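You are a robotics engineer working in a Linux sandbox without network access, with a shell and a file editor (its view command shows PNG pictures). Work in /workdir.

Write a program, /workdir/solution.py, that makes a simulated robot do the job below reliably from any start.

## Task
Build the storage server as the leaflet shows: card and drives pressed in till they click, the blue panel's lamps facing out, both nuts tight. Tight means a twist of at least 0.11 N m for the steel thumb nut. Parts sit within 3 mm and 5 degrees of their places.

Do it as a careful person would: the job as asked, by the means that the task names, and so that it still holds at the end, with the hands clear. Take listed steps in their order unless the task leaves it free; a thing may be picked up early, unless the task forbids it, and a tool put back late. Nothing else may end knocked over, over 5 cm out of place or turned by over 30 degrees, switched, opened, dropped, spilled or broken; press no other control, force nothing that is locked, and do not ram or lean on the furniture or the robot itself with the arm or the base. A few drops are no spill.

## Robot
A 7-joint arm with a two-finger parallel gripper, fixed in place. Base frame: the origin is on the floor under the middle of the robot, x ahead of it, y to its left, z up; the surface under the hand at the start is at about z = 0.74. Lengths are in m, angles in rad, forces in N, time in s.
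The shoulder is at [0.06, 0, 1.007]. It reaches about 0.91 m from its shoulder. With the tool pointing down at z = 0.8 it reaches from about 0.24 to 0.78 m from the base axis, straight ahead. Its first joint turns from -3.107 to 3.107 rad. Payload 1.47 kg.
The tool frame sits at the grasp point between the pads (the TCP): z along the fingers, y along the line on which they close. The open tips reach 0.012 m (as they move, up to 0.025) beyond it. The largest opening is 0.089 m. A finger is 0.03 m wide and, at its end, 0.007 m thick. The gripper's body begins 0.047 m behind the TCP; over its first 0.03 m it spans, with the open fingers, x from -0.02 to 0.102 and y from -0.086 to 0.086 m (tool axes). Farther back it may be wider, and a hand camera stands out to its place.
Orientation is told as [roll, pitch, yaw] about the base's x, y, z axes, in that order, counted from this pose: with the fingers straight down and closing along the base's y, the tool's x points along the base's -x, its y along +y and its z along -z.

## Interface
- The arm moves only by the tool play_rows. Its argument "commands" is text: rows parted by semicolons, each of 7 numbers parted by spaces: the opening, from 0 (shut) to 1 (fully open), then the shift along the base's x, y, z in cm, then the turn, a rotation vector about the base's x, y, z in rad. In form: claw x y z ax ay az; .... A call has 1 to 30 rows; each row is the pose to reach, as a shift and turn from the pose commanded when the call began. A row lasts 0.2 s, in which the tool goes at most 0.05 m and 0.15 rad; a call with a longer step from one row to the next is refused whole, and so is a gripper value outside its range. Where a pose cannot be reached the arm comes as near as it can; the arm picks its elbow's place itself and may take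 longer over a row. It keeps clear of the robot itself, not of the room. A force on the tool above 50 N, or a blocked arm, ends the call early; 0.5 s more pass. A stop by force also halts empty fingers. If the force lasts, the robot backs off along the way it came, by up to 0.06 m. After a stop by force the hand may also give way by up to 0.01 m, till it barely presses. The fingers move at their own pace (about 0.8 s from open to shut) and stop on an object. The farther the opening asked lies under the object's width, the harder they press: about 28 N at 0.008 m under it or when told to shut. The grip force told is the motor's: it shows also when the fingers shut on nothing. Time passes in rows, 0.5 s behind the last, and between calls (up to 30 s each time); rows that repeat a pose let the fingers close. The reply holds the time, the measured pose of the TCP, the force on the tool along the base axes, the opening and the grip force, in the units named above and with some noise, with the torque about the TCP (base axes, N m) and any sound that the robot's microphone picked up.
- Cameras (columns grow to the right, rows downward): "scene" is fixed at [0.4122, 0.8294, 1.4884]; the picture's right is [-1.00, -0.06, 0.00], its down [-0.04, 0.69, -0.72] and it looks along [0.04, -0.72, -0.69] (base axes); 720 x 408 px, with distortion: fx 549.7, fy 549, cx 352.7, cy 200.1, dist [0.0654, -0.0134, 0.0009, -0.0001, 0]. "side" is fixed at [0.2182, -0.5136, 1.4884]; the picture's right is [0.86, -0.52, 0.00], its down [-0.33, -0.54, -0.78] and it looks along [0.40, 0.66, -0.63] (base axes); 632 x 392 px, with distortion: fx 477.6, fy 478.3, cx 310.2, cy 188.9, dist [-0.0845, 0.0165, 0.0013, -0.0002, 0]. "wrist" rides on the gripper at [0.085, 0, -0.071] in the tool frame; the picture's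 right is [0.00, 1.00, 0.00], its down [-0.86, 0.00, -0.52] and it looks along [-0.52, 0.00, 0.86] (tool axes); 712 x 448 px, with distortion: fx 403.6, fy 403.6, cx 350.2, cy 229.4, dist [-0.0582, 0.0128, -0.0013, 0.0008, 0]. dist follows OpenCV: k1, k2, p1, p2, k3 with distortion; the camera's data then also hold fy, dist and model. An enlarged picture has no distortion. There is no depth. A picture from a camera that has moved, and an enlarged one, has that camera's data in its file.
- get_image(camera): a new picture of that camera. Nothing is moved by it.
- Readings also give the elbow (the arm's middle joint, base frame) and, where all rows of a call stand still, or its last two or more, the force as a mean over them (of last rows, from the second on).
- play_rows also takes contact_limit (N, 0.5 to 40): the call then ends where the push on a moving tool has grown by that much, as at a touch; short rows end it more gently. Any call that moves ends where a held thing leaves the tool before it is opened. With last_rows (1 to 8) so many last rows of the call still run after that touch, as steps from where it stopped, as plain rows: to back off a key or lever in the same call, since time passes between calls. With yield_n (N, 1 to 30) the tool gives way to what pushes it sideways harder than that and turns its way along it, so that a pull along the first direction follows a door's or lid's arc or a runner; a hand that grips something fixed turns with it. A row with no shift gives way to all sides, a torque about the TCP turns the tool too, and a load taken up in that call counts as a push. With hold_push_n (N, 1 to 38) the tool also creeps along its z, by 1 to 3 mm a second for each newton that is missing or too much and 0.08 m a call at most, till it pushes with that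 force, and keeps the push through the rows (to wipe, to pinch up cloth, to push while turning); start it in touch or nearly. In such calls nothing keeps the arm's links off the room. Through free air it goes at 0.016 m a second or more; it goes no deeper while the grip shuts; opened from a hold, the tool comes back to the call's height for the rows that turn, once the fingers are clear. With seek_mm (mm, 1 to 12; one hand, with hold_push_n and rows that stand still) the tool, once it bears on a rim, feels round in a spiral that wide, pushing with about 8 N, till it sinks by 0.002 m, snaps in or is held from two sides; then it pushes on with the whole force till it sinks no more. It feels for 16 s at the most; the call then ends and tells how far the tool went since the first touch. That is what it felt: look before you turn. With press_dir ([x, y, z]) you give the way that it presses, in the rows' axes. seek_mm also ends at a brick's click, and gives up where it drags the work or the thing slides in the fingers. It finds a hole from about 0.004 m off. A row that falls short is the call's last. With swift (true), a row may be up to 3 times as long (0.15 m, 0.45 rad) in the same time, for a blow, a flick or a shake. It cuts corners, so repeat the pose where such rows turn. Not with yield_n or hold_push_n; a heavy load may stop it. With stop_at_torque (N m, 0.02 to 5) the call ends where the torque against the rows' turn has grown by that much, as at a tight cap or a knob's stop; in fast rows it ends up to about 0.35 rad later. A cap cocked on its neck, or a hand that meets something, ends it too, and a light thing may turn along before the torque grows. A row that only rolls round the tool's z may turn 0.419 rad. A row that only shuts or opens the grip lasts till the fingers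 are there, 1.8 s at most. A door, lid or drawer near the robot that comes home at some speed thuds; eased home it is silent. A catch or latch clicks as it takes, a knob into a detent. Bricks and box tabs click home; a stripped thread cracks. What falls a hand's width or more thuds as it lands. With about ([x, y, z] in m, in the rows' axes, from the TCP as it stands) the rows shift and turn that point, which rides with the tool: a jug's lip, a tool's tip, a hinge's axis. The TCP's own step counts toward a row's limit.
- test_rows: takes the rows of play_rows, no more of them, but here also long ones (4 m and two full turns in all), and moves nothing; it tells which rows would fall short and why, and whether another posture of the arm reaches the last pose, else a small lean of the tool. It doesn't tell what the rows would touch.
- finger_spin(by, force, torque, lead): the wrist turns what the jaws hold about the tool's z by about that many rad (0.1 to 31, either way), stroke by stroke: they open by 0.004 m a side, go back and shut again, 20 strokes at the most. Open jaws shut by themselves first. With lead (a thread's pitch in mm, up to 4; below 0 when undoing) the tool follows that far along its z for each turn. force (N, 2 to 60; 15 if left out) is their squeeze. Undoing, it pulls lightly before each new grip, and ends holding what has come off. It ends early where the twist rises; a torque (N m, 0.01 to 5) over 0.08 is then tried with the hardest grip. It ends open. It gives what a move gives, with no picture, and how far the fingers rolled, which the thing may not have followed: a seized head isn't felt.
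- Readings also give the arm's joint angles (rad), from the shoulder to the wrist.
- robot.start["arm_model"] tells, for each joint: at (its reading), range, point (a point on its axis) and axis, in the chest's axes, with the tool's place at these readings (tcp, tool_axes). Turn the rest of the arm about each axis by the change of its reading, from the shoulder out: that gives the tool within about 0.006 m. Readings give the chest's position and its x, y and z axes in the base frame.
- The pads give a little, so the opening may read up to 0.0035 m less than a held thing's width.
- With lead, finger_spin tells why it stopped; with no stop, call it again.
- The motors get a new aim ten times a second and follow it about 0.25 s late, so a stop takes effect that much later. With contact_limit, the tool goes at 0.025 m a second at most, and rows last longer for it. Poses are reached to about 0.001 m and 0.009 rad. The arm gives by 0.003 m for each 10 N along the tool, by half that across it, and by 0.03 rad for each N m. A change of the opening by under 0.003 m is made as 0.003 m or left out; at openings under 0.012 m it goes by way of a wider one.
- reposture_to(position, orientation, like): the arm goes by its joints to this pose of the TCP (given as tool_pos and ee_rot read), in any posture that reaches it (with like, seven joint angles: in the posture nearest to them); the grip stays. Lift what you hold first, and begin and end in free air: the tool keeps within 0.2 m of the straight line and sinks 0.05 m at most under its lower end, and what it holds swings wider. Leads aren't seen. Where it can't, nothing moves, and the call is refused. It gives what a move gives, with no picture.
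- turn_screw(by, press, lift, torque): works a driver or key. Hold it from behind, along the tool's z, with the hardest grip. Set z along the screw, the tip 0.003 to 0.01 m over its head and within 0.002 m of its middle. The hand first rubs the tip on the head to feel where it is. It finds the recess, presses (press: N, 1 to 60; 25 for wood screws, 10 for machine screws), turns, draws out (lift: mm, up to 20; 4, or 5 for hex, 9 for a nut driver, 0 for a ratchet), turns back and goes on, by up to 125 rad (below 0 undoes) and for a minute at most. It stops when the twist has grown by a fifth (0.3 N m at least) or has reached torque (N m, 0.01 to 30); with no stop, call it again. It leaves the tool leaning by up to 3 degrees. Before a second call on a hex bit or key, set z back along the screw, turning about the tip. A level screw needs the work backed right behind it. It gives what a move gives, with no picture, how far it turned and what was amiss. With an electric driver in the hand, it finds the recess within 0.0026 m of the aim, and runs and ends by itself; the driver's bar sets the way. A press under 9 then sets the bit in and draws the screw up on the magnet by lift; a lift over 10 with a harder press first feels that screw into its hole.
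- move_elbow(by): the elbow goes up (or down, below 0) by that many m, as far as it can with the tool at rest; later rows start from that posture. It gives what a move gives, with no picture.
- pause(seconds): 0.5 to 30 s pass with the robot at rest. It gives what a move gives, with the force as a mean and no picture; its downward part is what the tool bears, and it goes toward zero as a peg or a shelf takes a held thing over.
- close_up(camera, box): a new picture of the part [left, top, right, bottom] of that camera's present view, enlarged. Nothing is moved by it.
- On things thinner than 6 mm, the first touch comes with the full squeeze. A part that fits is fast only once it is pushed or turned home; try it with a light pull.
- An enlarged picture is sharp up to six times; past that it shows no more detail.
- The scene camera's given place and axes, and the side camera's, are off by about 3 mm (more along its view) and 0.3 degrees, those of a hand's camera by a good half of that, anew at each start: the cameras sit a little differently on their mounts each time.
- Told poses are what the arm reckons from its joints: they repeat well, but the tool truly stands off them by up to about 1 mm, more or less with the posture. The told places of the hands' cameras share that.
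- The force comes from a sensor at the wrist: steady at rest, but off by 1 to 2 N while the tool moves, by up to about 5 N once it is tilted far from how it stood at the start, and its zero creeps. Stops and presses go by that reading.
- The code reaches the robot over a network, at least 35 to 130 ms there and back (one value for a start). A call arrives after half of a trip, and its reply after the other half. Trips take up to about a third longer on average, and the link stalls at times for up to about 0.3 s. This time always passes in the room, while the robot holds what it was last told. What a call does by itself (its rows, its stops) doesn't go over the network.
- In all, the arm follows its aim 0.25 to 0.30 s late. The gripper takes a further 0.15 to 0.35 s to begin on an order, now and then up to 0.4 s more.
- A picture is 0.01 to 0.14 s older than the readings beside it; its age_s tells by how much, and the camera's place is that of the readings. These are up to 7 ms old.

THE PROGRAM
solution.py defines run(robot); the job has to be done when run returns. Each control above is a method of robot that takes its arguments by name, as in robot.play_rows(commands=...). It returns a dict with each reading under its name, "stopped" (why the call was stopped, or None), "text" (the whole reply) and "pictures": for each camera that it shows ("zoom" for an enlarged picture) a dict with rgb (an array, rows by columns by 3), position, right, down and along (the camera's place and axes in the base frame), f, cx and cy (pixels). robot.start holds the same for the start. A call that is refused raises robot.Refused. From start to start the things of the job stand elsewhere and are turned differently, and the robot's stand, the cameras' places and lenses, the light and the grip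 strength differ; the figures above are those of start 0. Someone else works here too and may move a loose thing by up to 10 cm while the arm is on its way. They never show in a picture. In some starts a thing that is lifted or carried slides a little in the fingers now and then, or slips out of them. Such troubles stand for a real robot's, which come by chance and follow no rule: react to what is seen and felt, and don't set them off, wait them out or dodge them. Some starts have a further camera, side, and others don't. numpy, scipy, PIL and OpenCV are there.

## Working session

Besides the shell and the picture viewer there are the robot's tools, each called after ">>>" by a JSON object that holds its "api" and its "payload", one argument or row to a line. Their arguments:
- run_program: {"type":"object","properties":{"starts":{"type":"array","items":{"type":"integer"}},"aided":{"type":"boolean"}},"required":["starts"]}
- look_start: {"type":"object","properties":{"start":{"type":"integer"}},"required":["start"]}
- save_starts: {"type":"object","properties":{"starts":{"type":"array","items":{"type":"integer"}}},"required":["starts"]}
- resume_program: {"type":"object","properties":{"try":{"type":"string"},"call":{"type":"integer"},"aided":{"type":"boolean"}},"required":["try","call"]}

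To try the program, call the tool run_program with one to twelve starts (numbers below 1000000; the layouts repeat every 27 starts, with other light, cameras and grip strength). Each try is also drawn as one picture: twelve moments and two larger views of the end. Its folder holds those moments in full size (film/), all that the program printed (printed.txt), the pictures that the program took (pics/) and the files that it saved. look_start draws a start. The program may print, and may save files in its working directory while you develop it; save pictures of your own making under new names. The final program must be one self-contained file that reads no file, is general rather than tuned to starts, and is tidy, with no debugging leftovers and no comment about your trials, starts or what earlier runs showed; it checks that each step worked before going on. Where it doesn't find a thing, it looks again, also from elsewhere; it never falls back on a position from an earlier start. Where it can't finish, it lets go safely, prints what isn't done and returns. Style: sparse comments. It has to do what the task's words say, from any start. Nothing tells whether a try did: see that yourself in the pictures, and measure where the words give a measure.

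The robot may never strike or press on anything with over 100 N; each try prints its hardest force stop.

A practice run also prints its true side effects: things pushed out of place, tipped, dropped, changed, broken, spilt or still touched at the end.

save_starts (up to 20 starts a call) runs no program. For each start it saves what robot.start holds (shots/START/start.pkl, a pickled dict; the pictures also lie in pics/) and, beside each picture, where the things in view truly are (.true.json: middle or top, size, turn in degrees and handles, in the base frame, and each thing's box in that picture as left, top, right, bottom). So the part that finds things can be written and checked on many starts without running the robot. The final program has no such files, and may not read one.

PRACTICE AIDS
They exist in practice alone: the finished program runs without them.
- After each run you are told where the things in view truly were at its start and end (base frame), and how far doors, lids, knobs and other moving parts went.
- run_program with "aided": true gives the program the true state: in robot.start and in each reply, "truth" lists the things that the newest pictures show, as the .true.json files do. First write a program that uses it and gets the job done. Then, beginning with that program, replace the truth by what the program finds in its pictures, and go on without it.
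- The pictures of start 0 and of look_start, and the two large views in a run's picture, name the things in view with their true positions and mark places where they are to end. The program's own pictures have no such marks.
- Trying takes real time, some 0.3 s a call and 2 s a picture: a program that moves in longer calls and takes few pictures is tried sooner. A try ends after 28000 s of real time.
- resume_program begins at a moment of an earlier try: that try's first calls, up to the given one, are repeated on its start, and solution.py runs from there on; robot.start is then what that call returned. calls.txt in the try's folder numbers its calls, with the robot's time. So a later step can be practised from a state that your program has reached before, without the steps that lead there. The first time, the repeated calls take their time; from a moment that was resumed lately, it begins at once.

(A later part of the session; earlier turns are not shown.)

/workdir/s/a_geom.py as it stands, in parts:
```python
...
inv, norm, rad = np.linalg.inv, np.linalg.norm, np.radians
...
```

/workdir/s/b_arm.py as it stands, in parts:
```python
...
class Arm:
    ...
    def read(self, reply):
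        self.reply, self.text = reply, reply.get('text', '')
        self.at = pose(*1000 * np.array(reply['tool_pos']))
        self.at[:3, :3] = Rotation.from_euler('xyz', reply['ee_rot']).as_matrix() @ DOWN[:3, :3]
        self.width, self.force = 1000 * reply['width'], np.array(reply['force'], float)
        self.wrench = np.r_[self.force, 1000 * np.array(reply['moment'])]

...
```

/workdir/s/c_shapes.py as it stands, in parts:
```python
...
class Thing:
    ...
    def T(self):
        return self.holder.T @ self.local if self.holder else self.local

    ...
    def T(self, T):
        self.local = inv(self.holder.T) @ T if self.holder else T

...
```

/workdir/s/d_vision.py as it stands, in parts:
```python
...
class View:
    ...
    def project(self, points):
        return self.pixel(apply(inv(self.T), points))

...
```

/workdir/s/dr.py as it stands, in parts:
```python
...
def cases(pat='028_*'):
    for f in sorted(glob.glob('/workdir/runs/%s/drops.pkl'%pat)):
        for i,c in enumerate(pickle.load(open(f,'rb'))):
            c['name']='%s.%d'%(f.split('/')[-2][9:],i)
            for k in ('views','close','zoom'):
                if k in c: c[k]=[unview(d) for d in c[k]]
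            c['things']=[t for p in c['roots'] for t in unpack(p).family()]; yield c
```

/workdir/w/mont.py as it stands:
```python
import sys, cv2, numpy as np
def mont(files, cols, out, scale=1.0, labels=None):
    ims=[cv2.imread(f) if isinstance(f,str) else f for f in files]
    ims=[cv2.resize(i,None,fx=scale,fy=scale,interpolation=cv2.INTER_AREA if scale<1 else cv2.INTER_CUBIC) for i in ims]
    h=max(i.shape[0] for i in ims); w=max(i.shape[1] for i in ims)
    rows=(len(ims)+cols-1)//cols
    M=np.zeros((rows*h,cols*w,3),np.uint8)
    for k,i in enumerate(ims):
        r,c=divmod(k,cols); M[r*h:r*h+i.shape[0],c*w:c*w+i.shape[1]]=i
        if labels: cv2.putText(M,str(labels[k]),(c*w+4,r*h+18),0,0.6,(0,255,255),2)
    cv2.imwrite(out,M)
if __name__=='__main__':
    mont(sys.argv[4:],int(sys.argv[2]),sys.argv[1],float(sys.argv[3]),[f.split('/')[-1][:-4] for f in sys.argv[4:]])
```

```bash
cd /workdir/s; sed -n 330,600p g_build.py; cat z_debug.py x_resume.py x_drop.py x_drop2.py dr.py t10.py at.py
```

```text
        self.take_hold(handle, lambda: self.rated(handle, grips, width + 12), width, depth)
        start, shift = arm.at, (goal - holder.T[:3, 3]) * (1, 1, 0)
        if norm(shift) < 190:
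            arm.line(pose(*shift * (1 + (4 if holder is self.frame else 1) / norm(shift))) @ arm.aim, step=4, contact_limit=28 if holder is self.frame else 12)
            DEBUG('slid', holder.kind, shift.round(), (arm.at - start)[:3, 3].round(1), arm.force)
            arm.relax()
        holder.T = pose(*(arm.at - start)[:2, 3]) @ holder.T
        arm.grip(min(89, width + 12))
        arm.line(raised(arm.aim, depth + 4), step=12)

    def slide_back(self, holder):
        """Leaves a holder that was pulled far near its old place again."""
        away = (holder.T[:3, 3] - self.origins[holder]) * (1, 1, 0)
        if 44 < norm(away) < 190:
            self.slide(holder, self.origins[holder] + away * 40 / norm(away))

    # fitting the parts

    def next_part(self, slot):
        stock = [t for t in self.things() if t.kind == slot.kind and t.holder is not self.frame]
        if not stock:
            stock = [Thing(slot.kind, self.frame.T)]
            self.find_again(stock[0])
            self.roots.append(stock[0])
        return (max if slot.kind == 'side panel' else min)(stock, key=lambda t: radius(t.T[:3, 3]))

    def fetch(self, part, slot):
        """Picks the part up; afterwards its own axes are those of the slot."""
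        if part.kind == 'nut':
            for _ in range(3):
                if abs(nut_grips(part, self.things(part))[0][1][2, 2]) > 0.999:
                    break
                self.park(part, False)
            self.pick(part, lambda: nut_grips(part, self.things(part), (0,)))
            there = self.frame.T @ slot.at(slot.mouth)
            self.grip = pose(yaw=bearing(there[:3, 3]) + np.pi - yaw_of(there @ self.grip)) @ self.grip
            return
        width, flips = GRIPS[part.kind][0], [pose(), pose(yaw=np.pi)][:1 + (part.kind in EITHER_WAY)]

        def placing(grip):
            return awkwardness(self.frame.T @ slot.at(slot.release) @ grip, width + 6, self.things(part))

        self.pick(part, lambda: [(cost + min(placing(flip @ grip) for flip in flips), grip)
                                 for cost, grip in self.rated(part, upright(part.kind), width + 14)])
        self.grip = min((flip @ self.grip for flip in flips), key=placing)

    def free_nuts(self):
        """Moves nuts that the finished server would hem in."""
        server = [Thing(slot.kind, self.frame.T @ slot.at(slot.seat)) for slot in SLOTS[8:13]] + self.holders()
        for nut in [t for t in self.roots if t.kind == 'nut']:
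            now, later = nut_grips(nut, self.things(nut))[0][0], nut_grips(nut, server)[0][0]
            DEBUG('nut', nut.T[:2, 3].round(), 'now', round(now), 'later', round(later))
            if later > max(20, now + 3):
                self.park(nut, self.plan_shifts()[1])

    def sight_frame(self, slot):
        before = self.frame.T
        found = self.sight(self.frame, (slot.x, slot.y, slot.mouth))
        # the lid, which has some play, hides most of the frame
        if slot.kind == 'nut' and norm((self.frame.T - before)[:3] @ (slot.x, slot.y, 0, 1)) < 2.5:
            self.frame.T = before
        return found

    def hover(self, slot):
        """Brings the held part over its slot, and measures the frame from there."""
        arm, frame, low = self.arm, self.frame, slot.mouth + HOVER
        for _ in range(4):
            T = frame.T @ slot.at(max(low, 155 if low < 120 else 139)) @ self.grip
            self.move(leaned(T, apply(T, inv(self.grip)[:3, 3]), 3))
            if slot.kind != 'lid' and not self.sight_frame(slot):
                self.find_again(frame)
                continue
            if low < 120:
                arm.line(frame.T @ slot.at(self.height()) @ self.grip)
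                if not arm.line(frame.T @ slot.at(low) @ self.grip, step=5, rest=1, contact_limit=5):
                    arm.line(raised(arm.aim, 8), rest=1)
                self.check_hold()
                self.sight_frame(slot)
            return
        raise Trouble('the frame cannot be made out')

    def height(self):
        """Of the held part's underside, if it hasn't slid in the fingers."""
        return (self.arm.at @ inv(self.grip))[2, 3] - self.bench

    def enter(self, slot, T):
        """Eases the held part down through its mouth; where it sticks, returns the wrench on the tool."""
        arm, zero, start = self.arm, self.arm.wrench, self.height()
        for _ in range(10):
            through = arm.line(raised(T, max(slot.mouth - 5, slot.release) - start), step=1, contact_limit=3)
            if through or self.height() < slot.mouth - 2.4:
                return None
            self.check_hold()
            arm.line(raised(arm.aim, -1.5), rest=2)
            if arm.wrench[2] - zero[2] > 2.5:
                break
        return arm.wrench - zero

    def remedy(self, slot, wrench):
        """The shift of the held part that the felt contact calls for."""
        axes = (self.arm.at @ inv(self.grip))[:3, :3]
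        force = wrench[:3] @ axes
        moment = wrench[3:] @ axes + np.cross(self.grip[:3, 3], force)
        end = -moment[1] / max(force[2], 1) / SHAPES[slot.kind].size[0]
        DEBUG('   felt', round(self.height(), 1), force.round(1), 'end', round(end, 2), 'cam side', np.sign(self.grip[0, 0]))
        if norm(force[:2]) > 0.3 * force[2]:
            return 0.8 * force[:2] / norm(force[:2])
        return np.array([-1.1 * np.sign(end) * (abs(end) > 0.5 and slot.kind not in ('comb', 'lid')), 0])

    def lower(self, slot, nudge):
        """Lowers the held part into its slot; where it sticks at the mouth, returns the shift that may help."""
        arm, start = self.arm, self.height()
        T = self.frame.T @ slot.at(start) @ pose(*nudge) @ self.grip
        T = arm.settle(T, inv(self.grip)[:3, 3]) @ T
        DEBUG('  settled', np.round(nudge, 1), (arm.at - T)[:3, 3].round(1), (1e3 * rotvec(arm.at @ inv(T))).round(), np.round(arm.reply['joint angles'], 2)[[2, 6]], round(slack(arm.at)))
        wrench = self.enter(slot, T)
        if slot.kind == 'card' and (arm.press(22) or self.height() < slot.seat + 1.5):
            return None
        if wrench is not None:
            return None if slot.kind == 'nut' and self.feel_for_stud() else self.remedy(slot, wrench)
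        for _ in range(5):
            before = self.height()
            end = raised(T, slot.release - 3 * (slot.release == slot.seat) - start)
            if arm.line(end, step=2.5, contact_limit=5) or self.height() > before - 1.2:
                break
        self.check_hold()
        DEBUG('  lowered', slot.kind, round(self.height(), 1), 'release', slot.release)
        return None

    def feel_for_stud(self):
        arm = self.arm
        arm.play([arm.aim] * 3, hold_push_n=8, seek_mm=3)
        found = 'it sank' in arm.text
        self.check_hold()
        arm.relax()
        DEBUG('  sought', found, round(self.height(), 1))
        return found

    def insert(self, slot):
        arm, tries, nudge, pattern = self.arm, [], np.zeros(2), itertools.cycle(NUDGES)
        for attempt in range(18):
            remedy = self.lower(slot, nudge)
            if remedy is None:
                return
            print('the', slot.kind, 'sticks; trying again')
            tries.append((arm.at[2, 3], nudge))
            # a part that meets the mouth early has slid down in the fingers
            self.grip = raised(self.grip, max(0, self.height() - slot.mouth))
            arm.line(raised(arm.aim, 13), step=7, rest=1)
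            if attempt % 4 == 2 and slot.kind != 'lid':
                self.sight_frame(slot)
            deepest, there = min(tries, key=lambda entry: entry[0])
            if deepest < tries[-1][0] - 3:
                nudge, tries = there, []
            else:
                nudge = nudge + remedy if remedy.any() and attempt < 5 else next(pattern)
        raise Trouble('the %s does not go into its place' % slot.kind)

    def seat(self, slot):
        """Lets go of the part, feels how high it stands and presses it home."""
        arm, grip = self.arm, self.grip
        self.let_go(slot.kind)
        top = self.bench + slot.seat + SHAPES[slot.kind].size[2]
        T = self.frame.T @ slot.at(slot.seat) @ pose(y=4 * (slot.kind == 'card')) @ grip
        proud = self.touch(T, top) - top
        DEBUG('  proud', round(proud, 1))
        if slot.kind == 'drive':
            clicked = arm.press(38)
            proud = arm.at[2, 3] - fingertip(0) - top
            DEBUG('  proud', round(proud, 1), clicked)
            proud = 0 if clicked else max(proud, 2)
        elif proud > 1.2:
            arm.press(14)
            proud = arm.at[2, 3] - fingertip(0) - top
            DEBUG('  proud', round(proud, 1))
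        arm.line(raised(arm.aim, 15))
        return abs(proud) < 1.8

    def tighten(self, slot):
        arm, start = self.arm, self.arm.at[2, 3]
        self.held, tight = None, False
        for _ in range(7):
            arm.read(self.robot.finger_spin(by=25, lead=0.8, torque=0.18))
            DEBUG('  spin', round(start - arm.at[2, 3], 1), arm.text.split('\n')[-3:])
            tight = 'rose to the torque' in arm.text
            if tight or 'hold nothing' in arm.text:
                break
        arm.aim, arm.opening = arm.at, max(arm.width, 26)
        arm.line(raised(arm.aim, 20), step=10)
        top = self.bench + slot.seat + SHAPES['nut'].size[2]
        proud = self.touch(arm.aim, top) - top
        DEBUG('  proud', round(proud, 1))
        arm.line(raised(arm.aim, 20))
        return tight and abs(proud) < 1.8

    def install(self, slot):
        part = self.next_part(slot)
        if part.holder:
            if part.kind == 'card' or len(part.holder.parts) == 1:
                self.slide_back(part.holder)
            self.bring_into_reach(part.holder)
        self.fetch(part, slot)
        self.hover(slot)
        self.insert(slot)
        seated = self.tighten(slot) if slot.kind == 'nut' else self.seat(slot)
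        part.attach(self.frame, slot.at(slot.seat))
        if not seated:
            raise Trouble('the %s is not fully home' % slot.kind)

    def build(self):
        self.straighten(always=True)
        self.survey()
        self.calibrate()
        self.bring_into_reach(self.frame)
        self.free_nuts()
        self.fit_all()

    def fit_all(self):
        for slot in SLOTS[len(self.frame.parts):]:
            DEBUG_SAVE(self, slot)
            self.install(slot)
        self.slide_back(self.frame)

    def withdraw(self):
        arm = self.arm
        if self.held:
            arm.line(raised(arm.aim, -200), step=5, contact_limit=4)
            self.let_go(self.held.kind)
        p = polar(450, bearing(arm.aim[:3, 3]), self.bench + 330)
        self.move(pose(*p, bearing(p) + np.pi) @ DOWN)


def run(robot):
    builder = Builder(robot)
    try:
        builder.build()
        print('the server is built')
    except (Trouble, robot.Refused) as trouble:
        done = len(builder.frame.parts) if builder.frame else 0
        print('stopped:', trouble, '- not done:', ', '.join(slot.kind for slot in SLOTS[done:]) or 'the last step')
    builder.withdraw()
    DEBUG_END(builder)

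def DEBUG(*a):
    with open('debug.txt','a') as f: print(*a,file=f)
_print=print
def print(*a,**k):
    _print(*a,**k)
    if 'file' not in k: DEBUG('##',*a)
def DEBUG_TEXT(arm):
    L=[l[:140] for l in arm.text.split('\n') if l.split(':')[0] not in ('mean force','clock','tool_pos','ee_rot','force','moment','width','grasp_force','joint angles','elbow','chest position','chest axes',"joints allow a turn about the tool's z of") and 'changed by as much' not in l and l.strip()]
    if L: DEBUG('   !!',arm.reply['clock'],L,arm.at[:3,3].round(),'w',arm.width)
def DEBUG_END(b):
    print('END',len(b.frame.parts) if b.frame else 0,b.arm.reply['clock'])

def DEBUG_SAVE(b,slot):
    import pickle
    DEBUG('==',slot.kind,b.arm.reply['clock'])
    pack=lambda t:(t.kind,t.local,[pack(p) for p in t.parts],b.origins.get(t))
    pickle.dump(dict(roots=[pack(t) for t in b.roots],plan={k:(np.packbits(v),v.shape) if v.dtype==bool else v[0,0] if v.ndim==3 else v.astype(np.int16) for k,v in b.floorplan.__dict__.items()},bench=b.bench,mount=b.mount,heading=b.heading,aim=b.arm.aim,opening=b.arm.opening,clock=b.arm.reply['clock']),open('state%02d.pkl'%len(b.frame.parts),'wb'))

def DEBUG_WRENCH(b,nudge):
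    w=np.r_[b.arm.force,1000*np.array(b.arm.reply['moment'])]
    if nudge is None: b.w0=w; return
    P=b.arm.at@inv(b.grip); R=P[:3,:3]; F=R.T@(w-b.w0)[:3]; M=R.T@(w-b.w0)[3:]+np.cross(b.grip[:3,3],F)
    if F[2]>2: DEBUG('   stop',round(b.height(),1),'nudge',nudge,'F',F.round(1),'at',(np.array([-M[1],M[0]])/F[2]).round(),'cam side',np.sign(b.grip[0,0]))


def restore(b):
    import pickle,glob
    run=open('/workdir/s/resume.txt').read().strip()
    S=min((pickle.load(open(f,'rb')) for f in glob.glob('/workdir/runs/%s/state*.pkl'%run)),key=lambda s:abs(s['clock']-b.arm.reply['clock']))
    def unpack(p,holder=None):
        t=Thing(p[0],p[1],holder)
        for q in p[2]: unpack(q,t)
        if p[3] is not None: b.origins[t]=p[3]
        return t
    b.roots=[unpack(p) for p in S['roots']]; b.frame=next(t for t in b.roots if t.kind=='frame')
    b.bench,b.mount,b.heading,b.arm.aim,b.arm.opening=(S[k] for k in ('bench','mount','heading','aim','opening'))
    b.floorplan=Floorplan.__new__(Floorplan)
    for k,v in S['plan'].items(): setattr(b.floorplan,k,grid(v+560,560,2.5) if k=='xy' else v if k=='relief' else np.unpackbits(v[0])[:np.prod(v[1])].reshape(v[1])>0)
    print('resumed',S['clock'],b.arm.reply['clock'])
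def build(b):
    restore(b); b.fit_all()
Builder.build=build
_init=Builder.__init__
def init(b,robot):
    robot.start.setdefault('pictures',{}).setdefault('scene',dict(position=[.4,.8,1.5],along=[0,-.7,-.7])); _init(b,robot)
Builder.__init__=init

import pickle
def drop_on_way(b,goal,rng):
    arm=b.arm; paths=[]; play=arm.play
    arm.play=lambda path,**k:(paths.extend(path),True)[1]
    arm.travel(goal,b.bench+175,inv(b.grip)[:3,3]); arm.play=play
    n=int(rng.integers(2,len(paths)-1)); part=(paths+[paths[-1]]*3)[:n+2]; w=GRIPS[b.held.kind][0]
    rows=[((0 if i<n-1 else (w+12)/89),*(T[:3,3]-arm.aim[:3,3])/10,*rotvec(T@inv(arm.aim))) for i,T in enumerate(part)]
    arm.read(b.robot.play_rows(commands=';'.join(' '.join('%.5f'%v for v in r) for r in rows[:30]))); arm.aim=part[:30][-1]
    arm.grip(w+12); arm.grip(0); DEBUG('dropped',b.held.kind,'row',n,'of',len(paths))
    b.check_hold()
def build(b):
    b.straighten(always=True); b.survey(); b.calibrate(); b.bring_into_reach(b.frame)
    rng=np.random.default_rng(int(abs(b.frame.T[0,3]*1000))); out=[]
    pack=lambda t:(t.kind,t.local,[pack(p) for p in t.parts],None)
    for i in sorted([*rng.choice([0,1,2],2,replace=False),*rng.choice([3,4,5,6],2,replace=False),8,9,10,7,12]):
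        slot=SLOTS[i]
        try:
            part=b.next_part(slot)
            if part.holder: b.bring_into_reach(part.holder)
            b.fetch(part,slot)
            drop_on_way(b,b.frame.T@slot.at(max(slot.mouth+15,155))@b.grip,rng)
        except Dropped as d:
            p=d.thing.T[:3,3]; r=min(radius(p),650); az=bearing(p)
            views=[b.overhead(r+dr,az+dt/r,400) for dr,dt in ((0,0),(70,110),(70,-110),(-110,-90),(-110,90))]
            tr=b.robot.get_image(camera='scene')
            out.append(dict(kind=slot.kind,T=d.thing.T,roots=[pack(t) for t in b.roots],bench=b.bench,mount=b.mount,views=[dict(rgb=cv2.imencode('.png',v.rgb)[1],f=v.f,centre=v.centre,T=v.T,told=v.told,clear=np.packbits(v.clear)) for v in views],truth=tr.get('truth'),scene=cv2.imencode('.png',tr['pictures']['scene']['rgb'])[1]))
            pickle.dump(out,open('drops.pkl','wb'))
        except Trouble as t: print(t)
Builder.build=build

def packv(v): return dict(rgb=cv2.imencode('.png',v.rgb)[1],f=v.f,centre=v.centre,T=v.T,told=v.told,clear=np.packbits(v.clear))
def build(b):
    b.straighten(always=True); b.survey(); b.calibrate()
    rng=np.random.default_rng(int(abs(b.frame.T[0,3]*1000))); out=[]
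    pack=lambda t:(t.kind,t.local,[pack(p) for p in t.parts],None)
    for i in (13,14,7):
        slot=SLOTS[i]
        try:
            part=b.next_part(slot); b.fetch(part,slot)
            drop_on_way(b,b.frame.T@slot.at(max(slot.mouth+15,155))@b.grip,rng)
        except Dropped as d:
            p=d.thing.T[:3,3]; b.robot.pause(seconds=3); tr=[]
            name='nut' if i>7 else 'comb'
            r=min(radius(p),650); az=bearing(p); views=[]
            for dr,dt in ((0,0),(70,110),(70,-110),(-110,-90),(-110,90)): views.append(b.overhead(r+dr,az+dt/r,400))
            tr=[t for c in ('scene','wrist') for t in b.robot.get_image(camera=c).get('truth') if name in t['name']]
            old=[t.T[:2,3] for t in b.roots if t.kind==slot.kind]+[c['at'][:2] for c in out if c['kind']==slot.kind]
            tr=[t for t in tr if all(norm(1000*np.array(t['centre'][:2])-o)>8 for o in old)]
            if not tr: print(name,'lost'); continue
            t=min(tr,key=lambda t:norm(1000*np.array(t['centre'])-p)); q=1000*np.array(t['centre']); print(name,'from',round(p[2]-740),'moved',round(norm(q[:2]-p[:2])),'z',q[2]-740,'tilt',t['tilt'])
            r=min(radius(q),680); az=bearing(q); close=[]; zoom=[]
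            for dr,dt in ((-130,0),(40,120),(40,-120)):
                v=b.overhead(r+dr,az+dt/r,300); close.append(v); u,w=v.project(q+rng.normal(size=3)*1.5)
                try:
                    z=b.robot.close_up(camera='wrist',box=[int(u-89),int(w-56),int(u+89),int(w+56)])['pictures']['zoom']
                    zv=View(z,89); zv.T=v.T@inv(v.told)@zv.told; zoom.append(zv); DEBUG({k:x for k,x in z.items() if k!='rgb'},z['rgb'].shape,v.told,(u,w))
                except b.robot.Refused as e: print(e)
            out.append(dict(kind=slot.kind,T=d.thing.T,at=q,tilt=t['tilt'],roots=[pack(t) for t in b.roots],bench=b.bench,mount=b.mount,views=[packv(v) for v in views],close=[packv(v) for v in close],zoom=[packv(v) for v in zoom],foreign=np.packbits(b.floorplan.foreign),origin=b.floorplan.xy[0,0]))
            pickle.dump(out,open('drops.pkl','wb'))
        except Trouble as t: print(t)
Builder.build=build
exec(open('t7.py').read())
def unview(d):
    v=View.__new__(View); v.__dict__.update(d); v.rgb=cv2.imdecode(d['rgb'],1); v.clear=np.unpackbits(d['clear'])[:v.rgb.size//3].reshape(v.rgb.shape[:2]); v.colours=None
    v.tone=cv2.GaussianBlur(np.sqrt(v.rgb.astype(np.float32)+4)*16,(0,0),0.6); return v
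def cases(pat='028_*'):
    for f in sorted(glob.glob('/workdir/runs/%s/drops.pkl'%pat)):
        for i,c in enumerate(pickle.load(open(f,'rb'))):
            c['name']='%s.%d'%(f.split('/')[-2][9:],i)
            for k in ('views','close','zoom'):
                if k in c: c[k]=[unview(d) for d in c[k]]
            c['things']=[t for p in c['roots'] for t in unpack(p).family()]; yield c
exec(open('dr.py').read())
import time
ims=[];L=[]; res={}
part=int(sys.argv[1])
for n,c in enumerate(cases()):
    if n%2!=part: continue
    t0=time.time(); V=c['views']; lines=stray_lines(V,c['things'],c['T'][:3,3],240,c['bench']); t1=time.time()
    t=Thing(c['kind'],c['T']); box=t.shape.boxes[0] if c['kind']!='comb' else np.array([(-50,-11,0),(50,11,15.)])
    near=[o for o in c['things'] if norm(o.T[:2,3]-c['T'][:2,3])<350]
    G=box_guesses(lines,box[1]-box[0],16) if len(lines) else []; t2=time.time(); out=[]
    for T in G:
        t.T=T@pose(*-box.mean(0))
        if clearance(t.T,box[None],near)<-6: continue
        out.append((fit_freely(V,t,near),t.T))
    out.sort(key=lambda e:-e[0]); v=V[0]
    im=cv2.resize(v.rgb[:,:,::-1],None,fx=1.3,fy=1.3)
    for l in lines: cv2.line(im,*[tuple(((v.project(p)+.5)*1.3-.5).astype(int)) for p in l],(0,255,255),1)
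    e=None
    if out:
        t.T=out[0][1]; off.overlay(g,v,[t],near,1.3,im); res[c['name']]=t.T
        tr=[x for x in c['truth'] if c['kind'] in x['name'] and 'comb' not in x['name'].replace(c['kind'],'')]
        e=min([norm(apply(t.T,(0,0,t.shape.size[2]/2))-1000*np.array(x['centre'])) for x in tr]+[999])
    print(c['name'],c['kind'],len(lines),[round(o[0],2) for o in out[:4]],'err',e and round(e,1),'t %.1f %.1f %.1f'%(t1-t0,t2-t1,time.time()-t2),flush=True)
    cv2.putText(im,c['name']+' '+c['kind'],(200,20),0,.7,(0,0,255),2); cv2.imwrite('/workdir/w/f_%02d.png'%n,im[:,180:760])
pickle.dump(res,open('res%d.pkl'%part,'wb'))
import sys,pickle
run,n=sys.argv[1],int(sys.argv[2]); open('/workdir/s/resume.txt','w').write(run)
c=pickle.load(open('/workdir/runs/%s/state%02d.pkl'%(run,n),'rb'))['clock']
print(run,'call',min((abs(float(l.split()[1])-c),int(l.split()[0])) for l in open('/workdir/runs/%s/calls.txt'%run) if l[0].isdigit()))
```

```bash
cd /workdir/s; cat t7.py off.py; cat > t14.py <<'EOF'
exec(open('dr.py').read())
ims=[]
for c in cases('037_*'):
    if c['kind']!='nut': continue
    row=[]
    for v in c['views'][:3]+c['zoom'][:1]:
        u,w=v.project(c['at']); h=int(28*v.f/norm(v.T[:3,3]-c['at']))
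        M=np.array([[70/h,0,70-70/h*u],[0,70/h,70-70/h*w]]); row.append(cv2.warpAffine(v.rgb[:,:,::-1],M,(140,140),flags=cv2.INTER_CUBIC))
    while len(row)<4: row.append(row[0]*0)
    im=np.hstack(row); cv2.putText(im,'%s t%d z%d'%(c['name'],c['tilt'],c['at'][2]-740),(2,12),0,.45,(0,0,255),1); ims.append(im)
cv2.imwrite('/workdir/w/a.png',np.vstack([np.hstack(ims[i:i+2]) for i in range(0,len(ims)-1,2)]))
EOF
python3 t14.py
```

```text
import off,cv2,numpy as np,sys,re,pickle,glob
g=off.lib('a_geom','c_shapes','d_vision','e_search','e2_fallen','f_plan'); globals().update(g)
np.set_printoptions(precision=2,suppress=True,linewidth=200)
def unpack(p,holder=None):
    t=Thing(p[0],p[1],holder)
    for q in p[2]: unpack(q,t)
    return t
def state(run,n): 
    S=pickle.load(open('/workdir/runs/%s/state%02d.pkl'%(run,n),'rb')); return S,{p[0]:unpack(p) for p in S['roots']}
def pics_of(run,n):
    calls=[l.split() for l in open(f'/workdir/runs/{run}/calls.txt') if 'get_image' in l]
    F=off.files(run); t0=state(run,n)[0]['clock']; t1=state(run,n+1)[0]['clock'] if glob.glob('/workdir/runs/%s/state%02d.pkl'%(run,n+1)) else 1e9
    return [f for f,c in zip(F,calls) if t0<float(c[1])<t1]
import sys,glob,json,numpy as np,cv2
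sys.path.insert(0,'/workdir/w')
from mont import mont
import lay
def raw(f):
    d=json.load(open(f[:-4]+'.json'))
    for k in ('position','right','down','along'): d[k]=np.array(d[k])
    d['rgb']=cv2.imread(f)[:,:,::-1].copy(); d['name']=f.split('/')[-1][:-4]; return d
def files(run): return [f for f in sorted(glob.glob(f'/workdir/runs/{run}/pics/*_wrist.png')) if '/000_' not in f]
SETS=[d.split('/')[-1] for d in sorted(glob.glob('/workdir/runs/01[56]_*'))]
def truth(run):
    s=int(run.split('start')[1])%27; T=lay.things(s); g=lambda n:[t for t in T if t['name']==n]
    P=lambda t:(np.array(t['centre'][:2])*1000,np.radians(t['yaw'])); o={}
    c,y=P(g('server fan')[0]); o['A']=(c-lay.rz(y)@[-47,88],y)
    c,y=P(g('front panel')[0]); o['B']=(c-lay.rz(y)@[0,-55.5],y)
    for k,n in (('frame','server frame'),('lid','server lid'),('comb','drive comb')):
        if g(n): o[k]=P(g(n)[0])
    o['nuts']=[P(t)[0] for t in g('steel thumb nut')]
    return o
def lib(*names):
    g={'__name__':'sol'}
    for n in names: exec(compile(open('/workdir/s/'+n+'.py').read(),n,'exec'),g)
    return g
def overlay(g,view,things,others=(),scale=1.3,im=None,col=(0,0,255)):
    if im is None: im=cv2.resize((255*((view.rgb[:,:,::-1]*(0.6+0.4*view.clear[...,None]))/255.)**0.7).astype(np.uint8),None,fx=scale,fy=scale,interpolation=cv2.INTER_CUBIC)
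    P,n=g['edge_points'](view,things,[t for t in others if t not in things])
    for u,v in (view.project(P)+.5)*scale-.5: cv2.circle(im,(int(u*8),int(v*8)),5,col,-1,cv2.LINE_AA,3)
    return im
def mount(run):
    L=open(f'/workdir/runs/{run}/debug.txt').read().split('calibrate [')[-1].split(']')[0].split()
    return np.array([float(x) for x in L[6:]])*([1]*3+[1e-3]*3)
def bench(run): return 740+float(open(f'/workdir/runs/{run}/debug.txt').read().split('bench rise')[1].split()[0])
def sights(run):
    "(slot index, label, picture file, following lines) for each sight after the calibration"
    L=[l.rstrip() for l in open(f'/workdir/runs/{run}/debug.txt')]; F=files(run); out=[]; n=-1
    # walk backwards: every picture late in the run belongs to one 'sight frame/rack' line
    idx=[i for i,l in enumerate(L) if l.startswith('  sight')]
    slot={}
    for i,l in enumerate(L):
        n+=l.startswith('=='); slot[i]=n
    return L,F,idx,slot
```

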